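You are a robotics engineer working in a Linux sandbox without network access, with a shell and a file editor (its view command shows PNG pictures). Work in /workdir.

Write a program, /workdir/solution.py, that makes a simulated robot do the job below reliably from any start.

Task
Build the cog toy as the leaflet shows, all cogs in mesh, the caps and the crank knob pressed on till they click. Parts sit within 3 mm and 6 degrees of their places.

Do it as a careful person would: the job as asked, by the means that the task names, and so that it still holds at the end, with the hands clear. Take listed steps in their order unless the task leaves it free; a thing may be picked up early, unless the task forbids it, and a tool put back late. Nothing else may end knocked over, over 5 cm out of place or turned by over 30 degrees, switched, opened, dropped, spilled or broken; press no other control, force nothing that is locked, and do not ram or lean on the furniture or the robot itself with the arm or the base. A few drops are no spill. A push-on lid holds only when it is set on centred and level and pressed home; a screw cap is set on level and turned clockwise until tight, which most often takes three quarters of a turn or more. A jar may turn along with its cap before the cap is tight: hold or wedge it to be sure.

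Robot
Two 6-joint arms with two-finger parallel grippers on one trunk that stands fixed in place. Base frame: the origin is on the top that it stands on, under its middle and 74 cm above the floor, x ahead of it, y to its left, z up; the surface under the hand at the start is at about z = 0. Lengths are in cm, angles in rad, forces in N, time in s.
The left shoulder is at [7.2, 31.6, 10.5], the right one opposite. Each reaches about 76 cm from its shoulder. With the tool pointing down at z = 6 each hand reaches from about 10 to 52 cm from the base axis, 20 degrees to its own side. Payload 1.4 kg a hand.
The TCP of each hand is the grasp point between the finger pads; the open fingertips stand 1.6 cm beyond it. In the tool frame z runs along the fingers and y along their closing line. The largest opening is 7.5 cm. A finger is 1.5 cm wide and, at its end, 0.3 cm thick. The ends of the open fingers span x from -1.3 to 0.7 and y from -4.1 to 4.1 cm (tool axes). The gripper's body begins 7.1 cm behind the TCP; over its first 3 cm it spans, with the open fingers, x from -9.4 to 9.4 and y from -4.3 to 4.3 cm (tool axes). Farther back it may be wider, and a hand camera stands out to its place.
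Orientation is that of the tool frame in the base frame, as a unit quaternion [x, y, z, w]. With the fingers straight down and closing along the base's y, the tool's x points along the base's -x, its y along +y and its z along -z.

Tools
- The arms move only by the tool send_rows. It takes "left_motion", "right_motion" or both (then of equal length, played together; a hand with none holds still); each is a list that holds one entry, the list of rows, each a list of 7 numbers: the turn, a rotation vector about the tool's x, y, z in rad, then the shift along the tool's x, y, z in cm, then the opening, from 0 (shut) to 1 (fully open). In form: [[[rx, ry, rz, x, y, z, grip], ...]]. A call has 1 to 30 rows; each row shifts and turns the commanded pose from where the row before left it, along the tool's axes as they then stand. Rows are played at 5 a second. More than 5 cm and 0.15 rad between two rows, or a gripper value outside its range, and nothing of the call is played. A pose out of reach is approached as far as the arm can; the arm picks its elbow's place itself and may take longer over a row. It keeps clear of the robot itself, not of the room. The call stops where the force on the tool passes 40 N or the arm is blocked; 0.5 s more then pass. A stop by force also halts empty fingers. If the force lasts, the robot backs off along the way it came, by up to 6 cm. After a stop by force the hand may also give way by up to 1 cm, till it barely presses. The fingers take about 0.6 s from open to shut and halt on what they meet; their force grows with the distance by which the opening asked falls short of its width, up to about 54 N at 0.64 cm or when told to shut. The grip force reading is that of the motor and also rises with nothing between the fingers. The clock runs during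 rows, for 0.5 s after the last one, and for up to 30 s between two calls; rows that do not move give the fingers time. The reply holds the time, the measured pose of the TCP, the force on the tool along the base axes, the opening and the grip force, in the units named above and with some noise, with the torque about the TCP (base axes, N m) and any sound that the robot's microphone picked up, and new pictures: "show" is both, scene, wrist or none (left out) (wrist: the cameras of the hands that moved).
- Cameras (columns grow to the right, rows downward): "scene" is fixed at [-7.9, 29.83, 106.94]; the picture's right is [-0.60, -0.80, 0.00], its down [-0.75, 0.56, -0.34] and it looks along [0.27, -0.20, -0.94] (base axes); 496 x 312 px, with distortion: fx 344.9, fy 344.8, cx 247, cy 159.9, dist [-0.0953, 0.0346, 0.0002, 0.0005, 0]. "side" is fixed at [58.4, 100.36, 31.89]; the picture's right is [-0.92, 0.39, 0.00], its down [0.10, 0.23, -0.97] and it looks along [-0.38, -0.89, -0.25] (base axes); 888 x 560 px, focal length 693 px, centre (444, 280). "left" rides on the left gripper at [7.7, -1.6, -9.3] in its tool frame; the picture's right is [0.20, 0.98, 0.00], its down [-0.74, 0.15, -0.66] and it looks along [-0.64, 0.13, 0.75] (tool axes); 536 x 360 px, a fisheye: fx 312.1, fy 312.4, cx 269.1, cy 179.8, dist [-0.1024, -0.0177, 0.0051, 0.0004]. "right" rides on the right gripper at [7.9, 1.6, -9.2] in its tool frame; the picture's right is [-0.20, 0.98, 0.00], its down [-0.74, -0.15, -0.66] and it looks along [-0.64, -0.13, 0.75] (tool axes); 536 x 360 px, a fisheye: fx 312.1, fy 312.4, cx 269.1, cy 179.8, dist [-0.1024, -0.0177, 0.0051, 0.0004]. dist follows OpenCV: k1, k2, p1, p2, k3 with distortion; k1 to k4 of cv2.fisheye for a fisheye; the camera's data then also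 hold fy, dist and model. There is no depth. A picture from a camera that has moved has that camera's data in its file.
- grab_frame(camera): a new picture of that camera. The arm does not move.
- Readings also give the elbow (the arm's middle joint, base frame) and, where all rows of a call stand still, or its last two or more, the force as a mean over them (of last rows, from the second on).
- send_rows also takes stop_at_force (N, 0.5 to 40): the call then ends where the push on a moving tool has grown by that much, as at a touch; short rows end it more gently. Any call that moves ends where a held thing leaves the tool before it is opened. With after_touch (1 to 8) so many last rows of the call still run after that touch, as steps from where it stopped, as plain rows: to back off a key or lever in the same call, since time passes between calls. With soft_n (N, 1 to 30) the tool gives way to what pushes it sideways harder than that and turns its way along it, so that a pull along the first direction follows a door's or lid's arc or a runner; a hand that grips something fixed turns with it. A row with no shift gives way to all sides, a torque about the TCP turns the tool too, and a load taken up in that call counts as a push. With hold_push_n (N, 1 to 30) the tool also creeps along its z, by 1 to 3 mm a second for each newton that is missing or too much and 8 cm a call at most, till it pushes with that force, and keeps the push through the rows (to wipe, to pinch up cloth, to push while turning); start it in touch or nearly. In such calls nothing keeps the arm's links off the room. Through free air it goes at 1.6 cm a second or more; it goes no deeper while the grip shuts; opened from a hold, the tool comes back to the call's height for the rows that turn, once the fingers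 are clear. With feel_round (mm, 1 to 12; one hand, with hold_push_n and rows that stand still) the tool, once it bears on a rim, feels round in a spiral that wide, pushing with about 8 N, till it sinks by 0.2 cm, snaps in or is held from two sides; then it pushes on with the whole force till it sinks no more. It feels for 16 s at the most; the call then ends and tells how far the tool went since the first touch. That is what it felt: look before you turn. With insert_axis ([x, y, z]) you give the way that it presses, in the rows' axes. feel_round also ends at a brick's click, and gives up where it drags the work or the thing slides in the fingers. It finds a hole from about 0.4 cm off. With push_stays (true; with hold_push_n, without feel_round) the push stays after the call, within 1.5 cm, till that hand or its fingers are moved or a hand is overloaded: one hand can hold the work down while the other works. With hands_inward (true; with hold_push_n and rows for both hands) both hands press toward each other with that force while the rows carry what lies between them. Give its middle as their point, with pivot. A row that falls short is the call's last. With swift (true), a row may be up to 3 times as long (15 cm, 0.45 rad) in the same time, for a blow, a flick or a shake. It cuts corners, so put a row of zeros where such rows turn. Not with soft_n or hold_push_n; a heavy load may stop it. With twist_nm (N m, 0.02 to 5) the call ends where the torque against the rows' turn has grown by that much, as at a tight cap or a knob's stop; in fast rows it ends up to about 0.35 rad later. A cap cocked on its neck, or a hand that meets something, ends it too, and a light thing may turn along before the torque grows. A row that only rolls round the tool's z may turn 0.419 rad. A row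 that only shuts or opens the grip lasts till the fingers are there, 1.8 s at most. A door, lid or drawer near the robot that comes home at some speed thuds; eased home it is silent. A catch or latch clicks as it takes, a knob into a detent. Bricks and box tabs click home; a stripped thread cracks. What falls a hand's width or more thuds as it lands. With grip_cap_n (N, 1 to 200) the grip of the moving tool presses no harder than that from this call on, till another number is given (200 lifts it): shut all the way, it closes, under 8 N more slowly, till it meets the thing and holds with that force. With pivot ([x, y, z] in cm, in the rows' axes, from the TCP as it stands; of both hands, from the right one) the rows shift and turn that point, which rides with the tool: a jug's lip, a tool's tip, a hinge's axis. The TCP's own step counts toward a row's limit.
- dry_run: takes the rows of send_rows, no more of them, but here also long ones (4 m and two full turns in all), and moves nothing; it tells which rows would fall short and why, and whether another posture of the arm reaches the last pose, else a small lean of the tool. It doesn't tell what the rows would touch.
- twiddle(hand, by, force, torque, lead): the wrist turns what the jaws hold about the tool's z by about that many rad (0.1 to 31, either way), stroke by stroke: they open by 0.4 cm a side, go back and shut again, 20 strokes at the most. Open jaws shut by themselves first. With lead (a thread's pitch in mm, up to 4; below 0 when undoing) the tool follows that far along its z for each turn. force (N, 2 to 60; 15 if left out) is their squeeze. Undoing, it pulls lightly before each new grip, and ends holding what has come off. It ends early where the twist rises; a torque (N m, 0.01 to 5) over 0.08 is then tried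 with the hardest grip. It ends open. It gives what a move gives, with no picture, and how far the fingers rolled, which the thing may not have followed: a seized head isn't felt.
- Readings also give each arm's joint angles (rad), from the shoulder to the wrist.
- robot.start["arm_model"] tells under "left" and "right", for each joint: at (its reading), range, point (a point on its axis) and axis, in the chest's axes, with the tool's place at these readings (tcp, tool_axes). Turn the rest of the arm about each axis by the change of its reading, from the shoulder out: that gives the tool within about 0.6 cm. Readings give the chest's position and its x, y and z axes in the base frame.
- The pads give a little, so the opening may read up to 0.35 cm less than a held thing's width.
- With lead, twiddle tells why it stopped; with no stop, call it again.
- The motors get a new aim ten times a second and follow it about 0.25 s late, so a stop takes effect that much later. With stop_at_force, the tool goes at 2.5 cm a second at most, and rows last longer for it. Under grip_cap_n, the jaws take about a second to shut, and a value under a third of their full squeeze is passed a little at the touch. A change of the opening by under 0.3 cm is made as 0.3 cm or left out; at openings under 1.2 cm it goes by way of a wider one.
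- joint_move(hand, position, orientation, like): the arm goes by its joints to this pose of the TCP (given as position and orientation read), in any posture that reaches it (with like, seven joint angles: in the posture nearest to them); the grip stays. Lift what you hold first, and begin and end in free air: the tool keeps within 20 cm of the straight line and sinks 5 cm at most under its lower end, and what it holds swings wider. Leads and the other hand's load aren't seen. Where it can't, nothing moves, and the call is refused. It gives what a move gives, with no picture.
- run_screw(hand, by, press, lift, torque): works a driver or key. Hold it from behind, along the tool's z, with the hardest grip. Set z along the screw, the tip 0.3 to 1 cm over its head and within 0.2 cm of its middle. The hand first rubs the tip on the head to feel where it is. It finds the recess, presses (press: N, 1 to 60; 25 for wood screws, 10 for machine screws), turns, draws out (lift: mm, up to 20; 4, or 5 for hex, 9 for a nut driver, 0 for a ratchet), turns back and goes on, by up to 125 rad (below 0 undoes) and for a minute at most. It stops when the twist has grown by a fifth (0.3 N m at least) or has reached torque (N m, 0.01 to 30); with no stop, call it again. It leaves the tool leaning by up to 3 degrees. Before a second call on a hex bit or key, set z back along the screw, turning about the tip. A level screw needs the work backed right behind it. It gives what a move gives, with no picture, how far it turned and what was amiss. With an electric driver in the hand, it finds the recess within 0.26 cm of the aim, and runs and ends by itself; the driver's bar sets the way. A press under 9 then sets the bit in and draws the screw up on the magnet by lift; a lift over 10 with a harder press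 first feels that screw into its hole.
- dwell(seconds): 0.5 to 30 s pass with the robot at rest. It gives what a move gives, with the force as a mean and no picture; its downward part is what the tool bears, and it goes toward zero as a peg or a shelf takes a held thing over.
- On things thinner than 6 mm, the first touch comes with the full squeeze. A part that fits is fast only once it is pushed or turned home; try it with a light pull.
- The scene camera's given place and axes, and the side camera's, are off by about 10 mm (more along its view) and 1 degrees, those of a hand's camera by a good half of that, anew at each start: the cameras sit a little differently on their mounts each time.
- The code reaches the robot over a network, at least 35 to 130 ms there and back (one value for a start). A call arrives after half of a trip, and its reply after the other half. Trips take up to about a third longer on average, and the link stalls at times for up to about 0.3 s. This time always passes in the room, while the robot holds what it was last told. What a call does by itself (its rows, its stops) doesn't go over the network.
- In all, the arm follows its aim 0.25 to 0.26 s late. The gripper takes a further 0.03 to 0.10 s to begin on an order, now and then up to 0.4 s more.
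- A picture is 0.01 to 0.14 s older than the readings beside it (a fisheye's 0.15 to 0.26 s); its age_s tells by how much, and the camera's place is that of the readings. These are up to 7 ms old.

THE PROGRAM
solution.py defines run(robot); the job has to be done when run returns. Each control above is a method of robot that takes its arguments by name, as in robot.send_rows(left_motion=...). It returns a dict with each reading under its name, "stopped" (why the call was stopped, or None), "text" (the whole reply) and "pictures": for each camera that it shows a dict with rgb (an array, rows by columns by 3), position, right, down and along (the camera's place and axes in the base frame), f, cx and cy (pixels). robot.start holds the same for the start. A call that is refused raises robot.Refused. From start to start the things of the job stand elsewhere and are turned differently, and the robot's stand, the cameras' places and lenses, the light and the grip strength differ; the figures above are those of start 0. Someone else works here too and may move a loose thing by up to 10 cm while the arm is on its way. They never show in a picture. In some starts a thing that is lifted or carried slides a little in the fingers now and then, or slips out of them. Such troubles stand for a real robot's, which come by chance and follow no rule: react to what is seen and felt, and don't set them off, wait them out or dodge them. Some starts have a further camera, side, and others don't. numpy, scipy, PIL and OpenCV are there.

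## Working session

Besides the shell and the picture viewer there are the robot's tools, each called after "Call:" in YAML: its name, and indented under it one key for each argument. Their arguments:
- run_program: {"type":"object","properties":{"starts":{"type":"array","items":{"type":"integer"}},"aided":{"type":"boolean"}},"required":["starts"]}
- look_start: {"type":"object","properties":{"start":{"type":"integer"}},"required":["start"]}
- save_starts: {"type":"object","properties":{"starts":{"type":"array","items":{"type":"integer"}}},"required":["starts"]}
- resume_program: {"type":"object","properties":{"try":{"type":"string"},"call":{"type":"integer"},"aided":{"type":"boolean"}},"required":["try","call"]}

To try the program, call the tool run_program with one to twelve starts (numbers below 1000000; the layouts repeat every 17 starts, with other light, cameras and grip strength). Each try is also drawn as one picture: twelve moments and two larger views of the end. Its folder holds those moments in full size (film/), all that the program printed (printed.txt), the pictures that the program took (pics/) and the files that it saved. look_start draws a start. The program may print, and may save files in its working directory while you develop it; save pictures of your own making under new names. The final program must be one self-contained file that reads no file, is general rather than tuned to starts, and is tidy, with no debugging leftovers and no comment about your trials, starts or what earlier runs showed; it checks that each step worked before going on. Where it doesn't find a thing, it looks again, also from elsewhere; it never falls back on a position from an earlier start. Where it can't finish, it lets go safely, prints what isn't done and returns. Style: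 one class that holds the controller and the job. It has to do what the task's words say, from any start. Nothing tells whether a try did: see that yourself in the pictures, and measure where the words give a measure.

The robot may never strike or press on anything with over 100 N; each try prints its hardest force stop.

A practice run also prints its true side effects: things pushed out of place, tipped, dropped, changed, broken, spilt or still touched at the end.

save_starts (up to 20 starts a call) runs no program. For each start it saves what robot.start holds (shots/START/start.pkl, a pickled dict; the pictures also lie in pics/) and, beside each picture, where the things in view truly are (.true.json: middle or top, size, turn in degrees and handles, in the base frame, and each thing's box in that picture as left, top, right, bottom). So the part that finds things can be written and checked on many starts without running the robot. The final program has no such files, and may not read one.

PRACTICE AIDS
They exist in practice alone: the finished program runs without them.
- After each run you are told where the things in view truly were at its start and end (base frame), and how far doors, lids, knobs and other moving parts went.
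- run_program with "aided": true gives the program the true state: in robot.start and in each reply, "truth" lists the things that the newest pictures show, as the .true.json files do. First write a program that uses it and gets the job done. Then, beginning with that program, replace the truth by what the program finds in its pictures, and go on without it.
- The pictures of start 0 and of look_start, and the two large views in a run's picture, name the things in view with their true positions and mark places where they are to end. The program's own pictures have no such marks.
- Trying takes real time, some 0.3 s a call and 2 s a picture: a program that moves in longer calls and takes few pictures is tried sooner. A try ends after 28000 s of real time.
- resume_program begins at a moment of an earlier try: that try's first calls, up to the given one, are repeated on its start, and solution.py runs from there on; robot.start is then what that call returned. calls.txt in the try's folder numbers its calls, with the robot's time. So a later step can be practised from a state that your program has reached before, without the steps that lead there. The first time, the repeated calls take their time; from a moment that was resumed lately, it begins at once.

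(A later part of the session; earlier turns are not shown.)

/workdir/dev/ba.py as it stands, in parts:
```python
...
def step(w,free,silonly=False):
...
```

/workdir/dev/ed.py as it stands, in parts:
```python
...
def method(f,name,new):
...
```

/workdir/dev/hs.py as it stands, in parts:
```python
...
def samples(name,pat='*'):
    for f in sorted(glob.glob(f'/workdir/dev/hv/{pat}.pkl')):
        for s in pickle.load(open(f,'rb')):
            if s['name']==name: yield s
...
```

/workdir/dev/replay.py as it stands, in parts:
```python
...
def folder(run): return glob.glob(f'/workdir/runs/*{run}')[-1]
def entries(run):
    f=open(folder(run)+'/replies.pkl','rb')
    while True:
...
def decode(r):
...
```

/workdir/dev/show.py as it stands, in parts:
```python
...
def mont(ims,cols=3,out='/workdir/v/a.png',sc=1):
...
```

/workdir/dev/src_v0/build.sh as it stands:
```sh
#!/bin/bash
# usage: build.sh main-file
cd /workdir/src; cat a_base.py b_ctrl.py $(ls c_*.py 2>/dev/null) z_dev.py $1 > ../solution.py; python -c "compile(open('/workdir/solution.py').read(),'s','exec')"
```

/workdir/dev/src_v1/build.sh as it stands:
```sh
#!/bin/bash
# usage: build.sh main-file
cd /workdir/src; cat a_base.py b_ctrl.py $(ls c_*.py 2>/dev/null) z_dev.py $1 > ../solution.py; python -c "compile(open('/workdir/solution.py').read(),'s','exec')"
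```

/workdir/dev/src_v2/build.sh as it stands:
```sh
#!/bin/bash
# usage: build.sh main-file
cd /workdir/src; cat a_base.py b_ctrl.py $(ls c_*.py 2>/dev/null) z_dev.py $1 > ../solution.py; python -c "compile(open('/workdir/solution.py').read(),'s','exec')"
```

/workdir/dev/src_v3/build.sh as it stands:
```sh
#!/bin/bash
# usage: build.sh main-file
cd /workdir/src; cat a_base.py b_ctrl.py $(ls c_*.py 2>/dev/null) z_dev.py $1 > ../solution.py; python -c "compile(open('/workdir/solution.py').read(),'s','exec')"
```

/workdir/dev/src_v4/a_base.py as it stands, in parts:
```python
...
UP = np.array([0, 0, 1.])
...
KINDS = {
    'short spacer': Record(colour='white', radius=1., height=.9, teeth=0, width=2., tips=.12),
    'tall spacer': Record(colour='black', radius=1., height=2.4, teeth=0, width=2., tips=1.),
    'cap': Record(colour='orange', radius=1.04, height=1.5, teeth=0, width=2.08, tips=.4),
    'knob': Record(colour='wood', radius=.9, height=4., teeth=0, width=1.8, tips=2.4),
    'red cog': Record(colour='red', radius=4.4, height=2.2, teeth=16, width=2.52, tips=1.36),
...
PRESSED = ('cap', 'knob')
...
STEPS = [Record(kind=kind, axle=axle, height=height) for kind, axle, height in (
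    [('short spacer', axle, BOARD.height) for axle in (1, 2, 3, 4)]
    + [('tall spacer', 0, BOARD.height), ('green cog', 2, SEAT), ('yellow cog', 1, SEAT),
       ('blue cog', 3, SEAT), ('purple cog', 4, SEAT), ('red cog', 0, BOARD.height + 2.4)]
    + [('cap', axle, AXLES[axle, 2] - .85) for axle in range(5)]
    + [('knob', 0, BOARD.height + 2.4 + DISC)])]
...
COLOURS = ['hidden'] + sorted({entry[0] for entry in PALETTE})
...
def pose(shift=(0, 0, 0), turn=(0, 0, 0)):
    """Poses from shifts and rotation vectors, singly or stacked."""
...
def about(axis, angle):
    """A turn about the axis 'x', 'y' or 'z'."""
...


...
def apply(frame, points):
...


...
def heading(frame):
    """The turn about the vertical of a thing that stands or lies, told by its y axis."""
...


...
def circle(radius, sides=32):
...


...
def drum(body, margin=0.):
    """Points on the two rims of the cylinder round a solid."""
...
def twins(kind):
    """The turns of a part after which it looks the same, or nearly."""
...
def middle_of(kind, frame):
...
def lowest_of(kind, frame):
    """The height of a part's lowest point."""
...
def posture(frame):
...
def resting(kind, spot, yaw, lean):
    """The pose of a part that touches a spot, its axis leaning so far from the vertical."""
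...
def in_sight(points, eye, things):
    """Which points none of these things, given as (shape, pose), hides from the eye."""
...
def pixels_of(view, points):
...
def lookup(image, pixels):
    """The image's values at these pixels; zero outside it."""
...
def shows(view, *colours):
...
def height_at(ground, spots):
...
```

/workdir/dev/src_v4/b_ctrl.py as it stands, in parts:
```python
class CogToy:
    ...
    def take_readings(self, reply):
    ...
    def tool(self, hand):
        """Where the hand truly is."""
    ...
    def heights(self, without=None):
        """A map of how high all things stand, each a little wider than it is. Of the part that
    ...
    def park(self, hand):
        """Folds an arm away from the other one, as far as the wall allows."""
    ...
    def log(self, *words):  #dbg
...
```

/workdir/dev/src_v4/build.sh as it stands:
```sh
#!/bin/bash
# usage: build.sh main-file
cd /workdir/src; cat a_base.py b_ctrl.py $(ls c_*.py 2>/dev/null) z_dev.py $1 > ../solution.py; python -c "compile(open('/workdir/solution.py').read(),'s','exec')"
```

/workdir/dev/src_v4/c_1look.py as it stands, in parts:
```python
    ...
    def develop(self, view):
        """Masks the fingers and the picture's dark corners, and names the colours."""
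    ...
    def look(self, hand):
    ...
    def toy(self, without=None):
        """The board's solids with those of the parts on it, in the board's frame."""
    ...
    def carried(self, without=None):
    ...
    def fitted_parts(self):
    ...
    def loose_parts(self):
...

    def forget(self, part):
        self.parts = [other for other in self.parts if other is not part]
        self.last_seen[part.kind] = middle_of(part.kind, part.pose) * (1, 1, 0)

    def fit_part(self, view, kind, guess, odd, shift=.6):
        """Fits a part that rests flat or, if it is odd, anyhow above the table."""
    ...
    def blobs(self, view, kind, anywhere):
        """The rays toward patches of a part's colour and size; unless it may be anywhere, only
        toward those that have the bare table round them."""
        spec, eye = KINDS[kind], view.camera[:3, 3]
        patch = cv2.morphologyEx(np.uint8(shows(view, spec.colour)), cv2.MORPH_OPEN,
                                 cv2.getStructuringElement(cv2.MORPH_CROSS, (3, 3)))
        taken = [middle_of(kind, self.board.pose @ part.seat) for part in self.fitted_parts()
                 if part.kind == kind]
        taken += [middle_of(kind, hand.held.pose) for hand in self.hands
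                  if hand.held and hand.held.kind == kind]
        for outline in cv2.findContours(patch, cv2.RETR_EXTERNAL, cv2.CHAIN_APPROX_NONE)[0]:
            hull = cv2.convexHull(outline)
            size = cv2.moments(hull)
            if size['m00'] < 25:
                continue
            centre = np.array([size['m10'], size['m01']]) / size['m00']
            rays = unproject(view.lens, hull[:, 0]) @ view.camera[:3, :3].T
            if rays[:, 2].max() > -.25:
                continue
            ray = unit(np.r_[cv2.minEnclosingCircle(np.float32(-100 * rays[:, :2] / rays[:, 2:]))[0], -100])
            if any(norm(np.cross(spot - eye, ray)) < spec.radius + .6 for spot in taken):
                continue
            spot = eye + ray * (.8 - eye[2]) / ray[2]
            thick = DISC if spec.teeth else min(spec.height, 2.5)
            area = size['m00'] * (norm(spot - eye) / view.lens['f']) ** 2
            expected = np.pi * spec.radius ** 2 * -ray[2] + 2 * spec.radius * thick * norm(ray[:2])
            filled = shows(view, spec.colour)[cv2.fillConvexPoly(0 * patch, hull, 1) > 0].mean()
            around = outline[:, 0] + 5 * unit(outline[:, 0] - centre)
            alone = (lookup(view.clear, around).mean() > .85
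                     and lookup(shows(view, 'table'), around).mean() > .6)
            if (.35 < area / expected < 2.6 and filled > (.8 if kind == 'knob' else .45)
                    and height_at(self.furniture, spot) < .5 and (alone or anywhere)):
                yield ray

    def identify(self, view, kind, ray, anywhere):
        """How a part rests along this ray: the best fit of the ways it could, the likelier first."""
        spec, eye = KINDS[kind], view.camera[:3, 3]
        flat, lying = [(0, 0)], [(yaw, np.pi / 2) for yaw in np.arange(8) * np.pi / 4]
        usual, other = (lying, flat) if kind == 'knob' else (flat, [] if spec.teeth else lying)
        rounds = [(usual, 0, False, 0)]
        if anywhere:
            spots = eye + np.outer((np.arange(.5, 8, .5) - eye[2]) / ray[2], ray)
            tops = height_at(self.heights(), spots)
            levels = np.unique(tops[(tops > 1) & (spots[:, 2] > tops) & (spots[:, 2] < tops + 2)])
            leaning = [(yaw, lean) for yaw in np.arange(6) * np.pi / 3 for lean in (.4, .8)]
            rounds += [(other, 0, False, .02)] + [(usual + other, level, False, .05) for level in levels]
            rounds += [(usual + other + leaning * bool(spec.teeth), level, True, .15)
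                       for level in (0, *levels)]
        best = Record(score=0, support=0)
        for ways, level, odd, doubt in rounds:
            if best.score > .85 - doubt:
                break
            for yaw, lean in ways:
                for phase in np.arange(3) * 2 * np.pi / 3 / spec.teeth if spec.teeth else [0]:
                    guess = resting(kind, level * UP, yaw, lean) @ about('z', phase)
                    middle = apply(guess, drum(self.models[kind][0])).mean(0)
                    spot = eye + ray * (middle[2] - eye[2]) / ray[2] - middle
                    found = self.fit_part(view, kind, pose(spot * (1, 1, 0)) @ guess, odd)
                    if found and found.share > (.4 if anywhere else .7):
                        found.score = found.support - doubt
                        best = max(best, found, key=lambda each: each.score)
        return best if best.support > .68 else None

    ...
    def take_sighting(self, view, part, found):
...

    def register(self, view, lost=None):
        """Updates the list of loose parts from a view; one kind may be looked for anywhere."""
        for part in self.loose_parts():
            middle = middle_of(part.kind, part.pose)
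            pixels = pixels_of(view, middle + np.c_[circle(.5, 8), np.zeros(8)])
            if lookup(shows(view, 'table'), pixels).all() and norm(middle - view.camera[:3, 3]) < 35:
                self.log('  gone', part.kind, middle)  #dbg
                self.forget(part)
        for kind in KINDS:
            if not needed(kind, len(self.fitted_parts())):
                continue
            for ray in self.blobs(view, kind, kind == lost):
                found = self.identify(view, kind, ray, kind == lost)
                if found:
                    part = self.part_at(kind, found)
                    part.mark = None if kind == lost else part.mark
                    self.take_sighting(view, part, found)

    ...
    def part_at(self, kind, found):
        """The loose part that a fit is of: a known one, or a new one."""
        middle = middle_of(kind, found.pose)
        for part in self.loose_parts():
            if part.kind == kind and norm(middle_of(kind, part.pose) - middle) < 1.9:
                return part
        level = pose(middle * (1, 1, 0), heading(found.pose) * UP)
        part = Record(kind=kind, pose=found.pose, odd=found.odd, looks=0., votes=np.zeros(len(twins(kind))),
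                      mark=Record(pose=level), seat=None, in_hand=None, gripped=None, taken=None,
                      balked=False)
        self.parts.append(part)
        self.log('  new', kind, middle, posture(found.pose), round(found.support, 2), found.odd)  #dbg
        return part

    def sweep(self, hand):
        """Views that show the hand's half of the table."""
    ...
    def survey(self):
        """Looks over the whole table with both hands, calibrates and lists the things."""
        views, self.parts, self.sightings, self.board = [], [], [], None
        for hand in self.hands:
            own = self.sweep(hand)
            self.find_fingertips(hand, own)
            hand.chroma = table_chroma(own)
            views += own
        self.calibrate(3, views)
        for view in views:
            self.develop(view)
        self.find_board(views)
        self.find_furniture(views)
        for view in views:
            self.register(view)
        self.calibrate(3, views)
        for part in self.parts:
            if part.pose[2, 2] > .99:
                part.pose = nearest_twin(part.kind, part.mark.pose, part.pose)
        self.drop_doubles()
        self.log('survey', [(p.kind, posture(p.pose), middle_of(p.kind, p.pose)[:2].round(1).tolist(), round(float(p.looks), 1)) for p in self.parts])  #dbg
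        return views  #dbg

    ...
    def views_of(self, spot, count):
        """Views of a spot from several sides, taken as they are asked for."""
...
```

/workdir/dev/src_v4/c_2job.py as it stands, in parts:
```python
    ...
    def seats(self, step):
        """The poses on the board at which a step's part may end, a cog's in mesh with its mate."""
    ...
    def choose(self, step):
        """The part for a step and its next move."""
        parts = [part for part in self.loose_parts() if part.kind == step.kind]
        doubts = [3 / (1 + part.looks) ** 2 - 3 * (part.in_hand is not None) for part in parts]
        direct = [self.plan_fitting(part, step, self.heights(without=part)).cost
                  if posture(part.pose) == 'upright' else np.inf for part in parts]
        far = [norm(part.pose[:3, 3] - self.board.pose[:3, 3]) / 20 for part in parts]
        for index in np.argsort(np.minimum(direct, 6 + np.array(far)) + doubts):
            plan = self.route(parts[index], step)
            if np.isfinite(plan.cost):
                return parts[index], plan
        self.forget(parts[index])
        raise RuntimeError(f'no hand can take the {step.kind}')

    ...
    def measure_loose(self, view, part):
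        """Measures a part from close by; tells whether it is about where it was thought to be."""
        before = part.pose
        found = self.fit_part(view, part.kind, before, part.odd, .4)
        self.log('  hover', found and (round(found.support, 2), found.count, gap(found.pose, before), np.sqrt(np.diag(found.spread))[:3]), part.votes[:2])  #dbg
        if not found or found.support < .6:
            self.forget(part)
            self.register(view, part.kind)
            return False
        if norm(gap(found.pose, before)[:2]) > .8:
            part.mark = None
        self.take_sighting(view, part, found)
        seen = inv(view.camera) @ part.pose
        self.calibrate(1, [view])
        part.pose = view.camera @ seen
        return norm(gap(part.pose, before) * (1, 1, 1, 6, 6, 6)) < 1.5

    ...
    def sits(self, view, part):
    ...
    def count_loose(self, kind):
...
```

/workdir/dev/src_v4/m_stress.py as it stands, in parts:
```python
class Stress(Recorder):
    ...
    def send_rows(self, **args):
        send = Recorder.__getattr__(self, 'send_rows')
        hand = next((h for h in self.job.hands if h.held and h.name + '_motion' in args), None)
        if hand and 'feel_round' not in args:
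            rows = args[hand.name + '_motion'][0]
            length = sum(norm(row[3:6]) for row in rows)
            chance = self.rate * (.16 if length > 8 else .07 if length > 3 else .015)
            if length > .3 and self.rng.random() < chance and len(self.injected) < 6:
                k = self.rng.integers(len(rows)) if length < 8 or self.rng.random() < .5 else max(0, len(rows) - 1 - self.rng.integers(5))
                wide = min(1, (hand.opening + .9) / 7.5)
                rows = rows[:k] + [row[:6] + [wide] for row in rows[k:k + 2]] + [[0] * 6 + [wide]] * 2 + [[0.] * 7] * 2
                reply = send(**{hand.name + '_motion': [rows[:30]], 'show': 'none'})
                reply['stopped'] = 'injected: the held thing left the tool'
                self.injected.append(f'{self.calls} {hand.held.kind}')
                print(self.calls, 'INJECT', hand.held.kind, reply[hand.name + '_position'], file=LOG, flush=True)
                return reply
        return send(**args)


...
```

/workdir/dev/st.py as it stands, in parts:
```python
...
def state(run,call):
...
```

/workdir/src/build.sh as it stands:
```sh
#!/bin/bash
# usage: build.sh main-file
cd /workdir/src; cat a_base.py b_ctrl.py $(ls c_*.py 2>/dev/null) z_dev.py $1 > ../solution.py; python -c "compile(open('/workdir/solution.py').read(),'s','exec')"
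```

```bash
cd /workdir; python - <<'E'
import sys;sys.path.insert(0,'/workdir/dev');from ed import *
sub(L,"and height_at(self.furniture, spot) < .5 and (alone or anywhere)):","and height_at(self.furniture < .5, spot) and (alone or anywhere)):")
method(L,'identify','''
    def evidence(self, kind, frame, views):
        """For each view, how much of a part at this pose would be in sight, and how much of it
        shows in its colour."""
        spec, things = KINDS[kind], [(self.toy(), self.board.pose)] + self.carried()
        points, shares = apply(frame, drum(self.models[kind][0], -.3 * spec.radius)), []
        for view in views:
            labels = lookup(view.labels, pixels_of(view, points))
            if labels.any():
                labels = labels * in_sight(points, view.camera[:3, 3], things)
            shares.append([np.mean(labels > 0), np.mean(labels == COLOURS.index(spec.colour))])
        return np.array(shares).T

    def identify(self, view, kind, ray, witnesses):
        """How a part rests along this ray: the best fit of the ways it could, the likelier first.
        With other views as witnesses, it may rest anyhow and on anything."""
        spec, eye = KINDS[kind], view.camera[:3, 3]
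        flat, lying = [(0, 0)], [(yaw, np.pi / 2) for yaw in np.arange(8) * np.pi / 4]
        usual, other = (lying, flat) if kind == 'knob' else (flat, [] if spec.teeth else lying)
        rounds = [(usual, 0, False, 0)]
        if witnesses is not None:
            spots = eye + np.outer((np.arange(.5, 8, .25) - eye[2]) / ray[2], ray)
            tops = height_at(self.heights(), spots)
            levels = np.unique(tops[(tops > 1) & (spots[:, 2] > tops) & (spots[:, 2] < tops + 2)])
            leaning = [(yaw, lean) for yaw in np.arange(6) * np.pi / 3 for lean in (.4, .8)]
            rounds += [(other, 0, False, .02)] + [(usual + other, level, False, .05) for level in levels]
            rounds += [(usual + other + leaning, level, True, .15) for level in (0, *levels)]
        best = Record(score=0, support=0)
        for ways, level, odd, doubt in rounds:
            if best.score > .85 - doubt:
                break
            for yaw, lean in ways:
                for phase in np.arange(3) * 2 * np.pi / 3 / spec.teeth if spec.teeth else [0]:
                    guess = resting(kind, level * UP, yaw, lean) @ about('z', phase)
                    middle = apply(guess, drum(self.models[kind][0])).mean(0)
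                    spot = eye + ray * (middle[2] - eye[2]) / ray[2] - middle
                    found = self.fit_part(view, kind, pose(spot * (1, 1, 0)) @ guess, odd)
                    if not found or found.support < max(.68, best.score + doubt):
                        continue
                    found.score, whole = found.support - doubt, found.share > .7
                    if witnesses is not None:
                        seen, shown = self.evidence(kind, found.pose, [view, *witnesses])
                        found.score -= max(0, .8 - (shown[1:].sum() + .08) / (seen[1:].sum() + .1))
                        whole = seen[0] > .4
                        found.seen, found.shown = seen, shown  #dbg
                    best = found if whole and found.score > best.score else best
        return best if best.score > .45 else None
''')
method(L,'register','''
    def register(self, views, lost=None):
        """Updates the list of loose parts from these views, the best fit having the last word.
        One kind may be looked for anywhere."""
        for part, view in product(self.loose_parts(), views):
            middle = middle_of(part.kind, part.pose)
            pixels = pixels_of(view, middle + np.c_[circle(.5, 8), np.zeros(8)])
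            if lookup(shows(view, 'table'), pixels).all() and norm(middle - view.camera[:3, 3]) < 35:
                self.log('  gone', part.kind, middle)  #dbg
                self.forget(part)
        for kind in dict.fromkeys(step.kind for step in STEPS[len(self.fitted_parts()):]):
            fits = []
            for view in views:
                witnesses = [other for other in views if other is not view] if kind == lost else None
                fits += [(self.identify(view, kind, ray, witnesses), view)
                         for ray in self.blobs(view, kind, kind == lost)]
            for found, view in sorted((each for each in fits if each[0]), key=lambda each: each[0].score):
                part = self.part_at(kind, found)
                part.mark = None if kind == lost else part.mark
                self.take_sighting(view, part, found)
                if kind == lost:  #dbg
                    self.log('  seen', middle_of(kind, found.pose), posture(found.pose), found.odd, round(found.support, 2), round(found.score, 2))  #dbg
''')
sub(L,"""        level = pose(middle * (1, 1, 0), heading(found.pose) * UP)
        part = Record(kind=kind, pose=found.pose, odd=found.odd, looks=0., votes=np.zeros(len(twins(kind))),
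                      mark=Record(pose=level), seat=None, in_hand=None, gripped=None, taken=None,
                      balked=False)
        self.parts.append(part)
        self.log('  new', kind, middle, posture(found.pose), round(found.support, 2), found.odd)  #dbg
        return part
""","""        self.log('  new', kind, middle, posture(found.pose), round(found.support, 2), found.odd)  #dbg
        return self.add_part(kind, found.pose)
""")
sub(L,"""    def forget(self, part):""","""    def add_part(self, kind, frame, seat=None):
        mark = Record(pose=pose(middle_of(kind, frame) * (1, 1, 0), heading(frame) * UP))
        self.parts.append(Record(kind=kind, pose=frame, odd=False, looks=0., votes=np.zeros(len(twins(kind))),
                                 mark=mark, seat=seat, in_hand=None, gripped=None, taken=None, balked=False))
        return self.parts[-1]

    def forget(self, part):""")
sub(L,"            self.register(view)\n","            self.register([view])\n")
sub(J,"self.register(view, part.kind)","self.register([view], part.kind)")
sub(J,"self.register(view)\n","self.register([view])\n")
method(J,'search','''
    def fell_into_place(self, step, views):
        """Whether a lost spacer or cog has dropped down its own axle; then it counts as put on."""
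        seat = self.seats(step)[0]
        seen, shown = self.evidence(step.kind, self.board.pose @ seat, views)
        self.log('  seat', seen, shown)  #dbg
        if step.kind in PRESSED or shown.sum() < .6 * seen.sum() + .1:
            return False
        part = self.add_part(step.kind, self.board.pose @ seat, seat)
        if any(self.sits(views[index], part) for index in np.argsort(-shown)[:3]):
            return True
        self.parts.pop()
        return False

    def search(self, step):
        """Looks for a part of a step's kind where one was last seen, on the board if that is near
        and, if no other is known, over the whole table."""
        def found(views):
            if views and self.fell_into_place(step, views):
                return True
            self.register(views, step.kind)
            return self.count_loose(step.kind) > known
        known, spot = self.count_loose(step.kind), self.last_seen.pop(step.kind, None)
        board = self.board.pose[:3, 3]
        if spot is not None:
            views = list(self.views_of(spot, 3))
            if found(views) or norm(spot - board) < 20 and found(views + list(self.views_of(board, 4))) or known:
                return
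        for hand in sorted(self.hands, key=lambda hand: -self.tool(hand)[1, 3] * hand.side):
            self.park(self.hands[1 - hand.index])
            if found([self.develop(view) for view in self.sweep(hand)]):
                return
        if not found(list(self.views_of(board, 5))):
            raise RuntimeError(f'no {step.kind} is in sight')
''')
sub(J,"""        doubts = [3 / (1 + part.looks) ** 2 - 3 * (part.in_hand is not None) for part in parts]
""","""        doubts = [3 / (1 + part.looks) ** 2 - 3 * (part.in_hand is not None)
                  - 20 * (lowest_of(part.kind, part.pose) > 1) for part in parts]
""")
sub(J,'"""The part for a step and its next move."""','"""The part for a step and its next move. One that has dropped on the board goes first."""')
s=open('m_stress.py').read()
s=s.replace("chance = self.rate * (.16 if length > 8 else .07 if length > 3 else .015)","""end = self.job.tool(hand)
            for row in rows:
                end = end @ pose(row[3:6], row[:3])
            local = apply(inv(self.job.board.pose), end[None, :3, 3])[0]
            over = abs(local[0]) < 15 and abs(local[1]) < 8
            chance = self.rate * over * (.3 if length > 8 else .1 if end[2, 3] > 6 else .02)""")
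s=s.replace("k = self.rng.integers(len(rows)) if length < 8 or self.rng.random() < .5 else max(0, len(rows) - 1 - self.rng.integers(5))","k = self.rng.integers(len(rows)) if length < 8 else max(0, len(rows) - 1 - self.rng.integers(6))")
s=s.replace("and len(self.injected) < 6:","and len(self.injected) < 7 and sum(hand.held.kind in each for each in self.injected) < 2:")
open('m_stress2.py','w').write(s)
E
cd src; ./build.sh m_stress2.py; cat > ../dev/t_s.py <<'E'
"t_s.py run call: replays the search that starts at this call's checkpoint on its recorded views"
from st import *
def search_views(run,call):
    job=state(run,call)
    nxt=min(c for c in (int(f.split('_')[-1][:-4]) for f in glob.glob(folder(run)+'/state_*.pkl')) if c>call)
    views,truth=[],{}
    for i,(n,a,r) in enumerate(itertools.islice(entries(run),nxt+1)):
        if i>call and isinstance(r,dict) and 'left_position' in r:
            job.take_readings(decode(r))
            for h in job.hands:
                if h.name in r['pictures']: v=job.look(h);v.call=i;views.append(v)
            for t in r.get('truth') or []: truth[t['name'],tuple(np.round(t['centre']))]=t
    return job,views,list(truth.values())
if __name__=='__main__':
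  for arg in sys.argv[1:]:
    run,call=arg.split(':');call=int(call)
    job,views,tr=search_views(run,call);step=STEPS[len(job.fitted_parts())]
    job.log=lambda *w: print('   ',*w)
    print(arg,step.kind,[v.call for v in views],'truth',[t['centre'] for t in tr if step.kind.split()[-1] in t['name']])
    t=time.time();views=views[:7]
    if not job.fell_into_place(step,views): job.register(views,step.kind)
    else: print('    IN PLACE')
    print('    time',round(time.time()-t,1))
E
cd ../dev; python t_s.py 019_start15:186 019_start13:258 019_start8:394 019_start11:216 019_start15:107 019_start11:153 2>&1 | cut -c1-220
```

```text
019_start15:186 short spacer [189, 191, 193, 196, 198, 200, 202, 204, 206, 208, 210, 212, 214, 216, 218, 220, 222, 224, 226, 228, 230, 232, 234, 236, 238, 240, 242, 244, 246] truth [[42.6, -3.1, 1.2], [32.7, -13.7, 2.5],
      seat [0.75 0.75 0.75 0.   0.   0.   0.75] [0. 0. 0. 0. 0. 0. 0.]
    time 1.3
019_start13:258 tall spacer [263] truth [[23.2, 1.1, 3.2], [25.7, -1.6, 2.5], [30.2, 2.6, 2.5], [39.3, 1.3, 2.5], [34.3, -1.1, 2.5]]
      seat [0.81] [0.]
      new tall spacer [22.2   1.66  3.21] upright 0.86 False
      seen [22.2   1.66  3.21] upright False 0.86 0.81
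    time 0.1
019_start8:394 cap [400, 402, 404] truth [[8.2, 0.5, 0.8], [31.4, -11.4, 4.8], [30.4, 0.3, 7.4], [27.6, -5.2, 6.4], [32.2, -9.2, 5.9]]
      seat [0.88 0.91 0.91] [0. 0. 0.]
    time 0.0
019_start11:216 short spacer [219, 221, 223, 225, 227, 229, 231, 233, 235, 237, 239, 241, 243, 245] truth [[45.1, -17.7, 1.2], [30.1, -12.6, 3.4], [30.1, -12.6, 2.5], [25.8, -8.4, 2.5], [26.7, -16.9, 2.5]]
      seat [0.75 0.75 0.75 0.   0.   0.   0.75] [0. 0. 0. 0. 0. 0. 0.]
    time 1.3
019_start15:107 short spacer [110, 112, 114] truth [[42.6, -3.1, 1.2], [32.8, -13.7, 2.5], [29.6, -18.3, 2.5], [28.1, -9.7, 2.5], [32.4, -17.3, 2.5]]
      seat [0.81 0.75 0.81] [0.72 0.69 0.78]
      board 0.81 505 [-0.01  0.03 -0.04 -0.   -0.   -0.  ] [0.01 0.02 0.03]
      check (np.float32(0.84), 62, array([ 0.02, -0.02, -0.02,  0.  , -0.  , -0.  ]))
    IN PLACE
    time 0.0
019_start11:153 short spacer [157, 159, 161] truth [[45.1, -17.7, 1.2], [30.2, -12.6, 3.4], [30.2, -12.6, 2.5], [25.8, -8.4, 2.5], [32.3, -13.7, 3.1]]
      seat [0.75 0.75 0.75] [0. 0. 0.]
      new short spacer [ 31.41 -13.98   2.96] lying 0.87 False
      seen [ 31.41 -13.98   2.96] lying False 0.87 0.82
    time 0.3
```

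```bash
cd /workdir/dev; cat show.py; cat > t_s2.py <<'E'
from t_s import *
run,call=sys.argv[1].split(':');job,views,tr=search_views(run,int(call));step=STEPS[len(job.fitted_parts())]
print([t['centre'] for t in tr if step.kind.split()[-1] in t['name']],(job.board.pose@job.seats(step)[0])[:3,3],[(p.kind,(job.board.pose@p.seat)[:3,3]) for p in job.fitted_parts() if p.kind==step.kind])
want=[int(x) for x in sys.argv[2:]];ims=[]
for v in views:
    if v.call in want or (not want and len(ims)<3):
        im=np.uint8(v.rgb).copy();m=np.uint8(shows(v,KINDS[step.kind].colour))
        cs=cv2.findContours(m,cv2.RETR_LIST,cv2.CHAIN_APPROX_NONE)[0];cv2.drawContours(im,cs,-1,(255,0,255),1)
        for ray in job.blobs(v,step.kind,True):
            p=pixels_of(v,(v.camera[:3,3]+10*ray)[None])[0];cv2.circle(im,tuple(int(x) for x in p),3,(0,255,255),-1)
        cv2.putText(im,str(v.call),(5,15),0,.5,(255,255,0));ims.append(im)
mont(ims,3 if len(ims)!=4 else 2,sc=1)
E
python t_s2.py 019_start8:394; cp ../v/a.png ../v/b.png;  python t_s2.py 019_start15:186
```

```text
import numpy as np,cv2,pickle,sys
def mont(ims,cols=3,out='/workdir/v/a.png',sc=1):
    h=max(i.shape[0] for i in ims);w=max(i.shape[1] for i in ims)
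    rows=-(-len(ims)//cols);M=np.zeros((rows*h,cols*w,3),np.uint8)
    for k,i in enumerate(ims):M[k//cols*h:k//cols*h+i.shape[0],k%cols*w:k%cols*w+i.shape[1]]=i
    if sc!=1:M=cv2.resize(M,None,fx=sc,fy=sc,interpolation=cv2.INTER_CUBIC if sc>1 else cv2.INTER_AREA)
    cv2.imwrite(out,M[...,::-1])
[[8.2, 0.5, 0.8], [31.4, -11.4, 4.8], [30.4, 0.3, 7.4], [27.6, -5.2, 6.4], [32.2, -9.2, 5.9]] [ 28.55 -13.84   5.15] [('cap', array([29.91,  0.18,  6.65])), ('cap', array([27.23, -5.3 ,  5.65])), ('cap', array([31.84, -9.31,  5.15]))]
[[42.6, -3.1, 1.2], [32.7, -13.7, 2.5], [29.5, -18.3, 2.5], [28.1, -9.7, 2.5], [29.5, -18.3, 3.4]] [ 32.78 -22.46   1.98] [('short spacer', array([ 32.82, -13.12,   1.98])), ('short spacer', array([28.06, -9.29,  1.98])), ('short spacer', array([ 29.7 , -17.77,   1.98]))]
```

View /workdir/v/b.png

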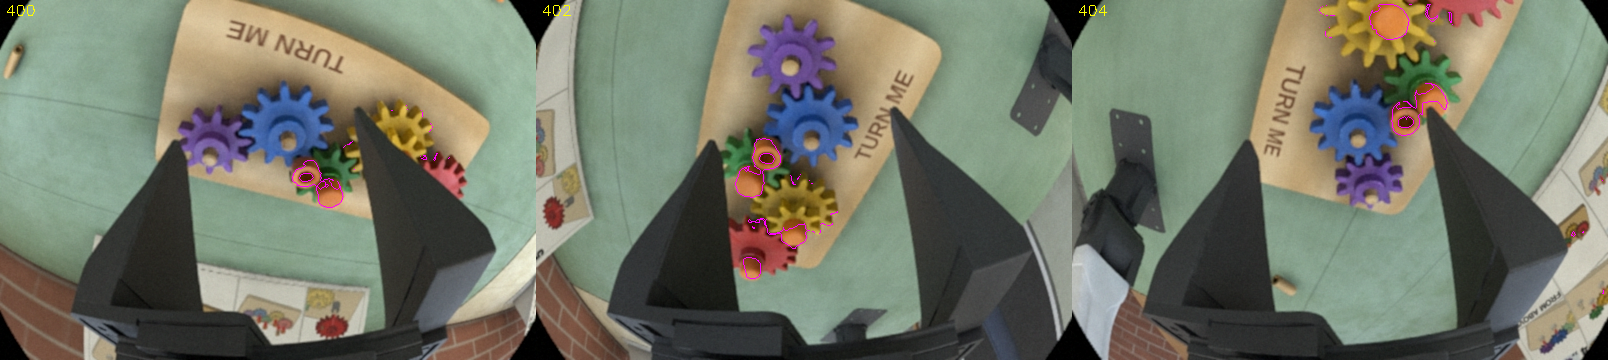

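View /workdir/v/a.png

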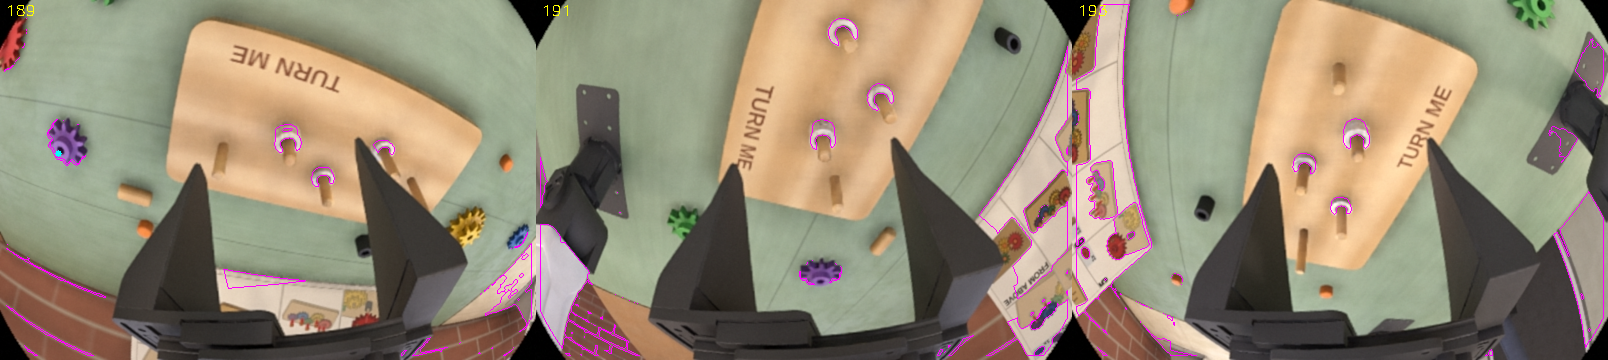

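```bash
cd /workdir; python - <<'E'
import sys;sys.path.insert(0,'/workdir/dev');from ed import *
sub(L,"""        patch = cv2.morphologyEx(np.uint8(shows(view, spec.colour)), cv2.MORPH_OPEN,
                                 cv2.getStructuringElement(cv2.MORPH_CROSS, (3, 3)))
        taken = [middle_of(kind, self.board.pose @ part.seat) for part in self.fitted_parts()
                 if part.kind == kind]
        taken += [middle_of(kind, hand.held.pose) for hand in self.hands
                  if hand.held and hand.held.kind == kind]
""","""        patch, rims = np.uint8(shows(view, spec.colour)), drum(self.models[kind][0], .1 if anywhere else .7)
        taken = [self.board.pose @ part.seat for part in self.fitted_parts() if part.kind == kind]
        for frame in taken + [hand.held.pose for hand in self.hands if hand.held and hand.held.kind == kind]:
            cv2.fillConvexPoly(patch, cv2.convexHull(np.int32(pixels_of(view, apply(frame, rims)))), 0)
        patch = cv2.morphologyEx(patch, cv2.MORPH_OPEN, cv2.getStructuringElement(cv2.MORPH_CROSS, (3, 3)))
""")
sub(L,"""            if any(norm(np.cross(spot - eye, ray)) < spec.radius + .6 for spot in taken):
                continue
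""","")
sub(L,"""        points, shares = apply(frame, drum(self.models[kind][0], -.3 * spec.radius)), []
""","""        rims = drum(self.models[kind][0])
        points, shares = apply(frame, rims.mean(0) + (rims - rims.mean(0)) * (.7, .7, .3)), []
""")
E
cd dev; python t_s.py 019_start15:186 019_start13:258 019_start8:394 019_start11:216 019_start15:107 019_start11:153 2>&1 | cut -c1-120
```

```text
019_start15:186 short spacer [189, 191, 193, 196, 198, 200, 202, 204, 206, 208, 210, 212, 214, 216, 218, 220, 222, 224, 
      seat [0.75 0.75 0.75 0.   0.   0.   0.75] [0. 0. 0. 0. 0. 0. 0.]
    time 1.4
019_start13:258 tall spacer [263] truth [[23.2, 1.1, 3.2], [25.7, -1.6, 2.5], [30.2, 2.6, 2.5], [39.3, 1.3, 2.5], [34.3,
      seat [0.81] [0.]
      new tall spacer [22.2   1.66  3.21] upright 0.86 False
      seen [22.2   1.66  3.21] upright False 0.86 0.81
    time 0.1
019_start8:394 cap [400, 402, 404] truth [[8.2, 0.5, 0.8], [31.4, -11.4, 4.8], [30.4, 0.3, 7.4], [27.6, -5.2, 6.4], [32.
      seat [1. 1. 1.] [0. 0. 0.]
      new cap [ 31.2  -11.41   4.83] upright 0.87 False
      seen [ 31.2  -11.41   4.83] upright False 0.87 0.77
      seen [ 31.29 -11.61   4.81] upright False 0.94 0.78
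      seen [ 31.26 -11.45   4.82] upright False 0.89 0.84
    time 0.6
019_start11:216 short spacer [219, 221, 223, 225, 227, 229, 231, 233, 235, 237, 239, 241, 243, 245] truth [[45.1, -17.7,
      seat [0.75 0.75 0.75 0.   0.   0.   0.75] [0. 0. 0. 0. 0. 0. 0.]
      new short spacer [ -9.62 -33.34   0.65] upright 0.82 True
      seen [ -9.62 -33.34   0.65] upright True 0.82 0.67
    time 1.3
019_start15:107 short spacer [110, 112, 114] truth [[42.6, -3.1, 1.2], [32.8, -13.7, 2.5], [29.6, -18.3, 2.5], [28.1, -9
      seat [0.81 0.75 0.81] [0.75 0.69 0.78]
      board 0.81 505 [-0.01  0.03 -0.04 -0.   -0.   -0.  ] [0.01 0.02 0.03]
      check (np.float32(0.84), 62, array([ 0.02, -0.02, -0.02,  0.  , -0.  , -0.  ]))
    IN PLACE
    time 0.0
019_start11:153 short spacer [157, 159, 161] truth [[45.1, -17.7, 1.2], [30.2, -12.6, 3.4], [30.2, -12.6, 2.5], [25.8, -
      seat [0.75 0.75 0.75] [0. 0. 0.]
      new short spacer [ 31.33 -13.95   2.98] lying 0.77 False
      seen [ 31.33 -13.95   2.98] lying False 0.77 0.72
      seen [ 31.37 -13.93   2.98] lying False 0.83 0.78
      seen [ 31.41 -13.98   2.96] lying False 0.87 0.82
    time 0.5
```

```bash
cd /workdir/src; ./build.sh m_stress2.py; rm -rf ../runs/014_* ../runs/016_* ../runs/017_*
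```

```text
(no output)
```

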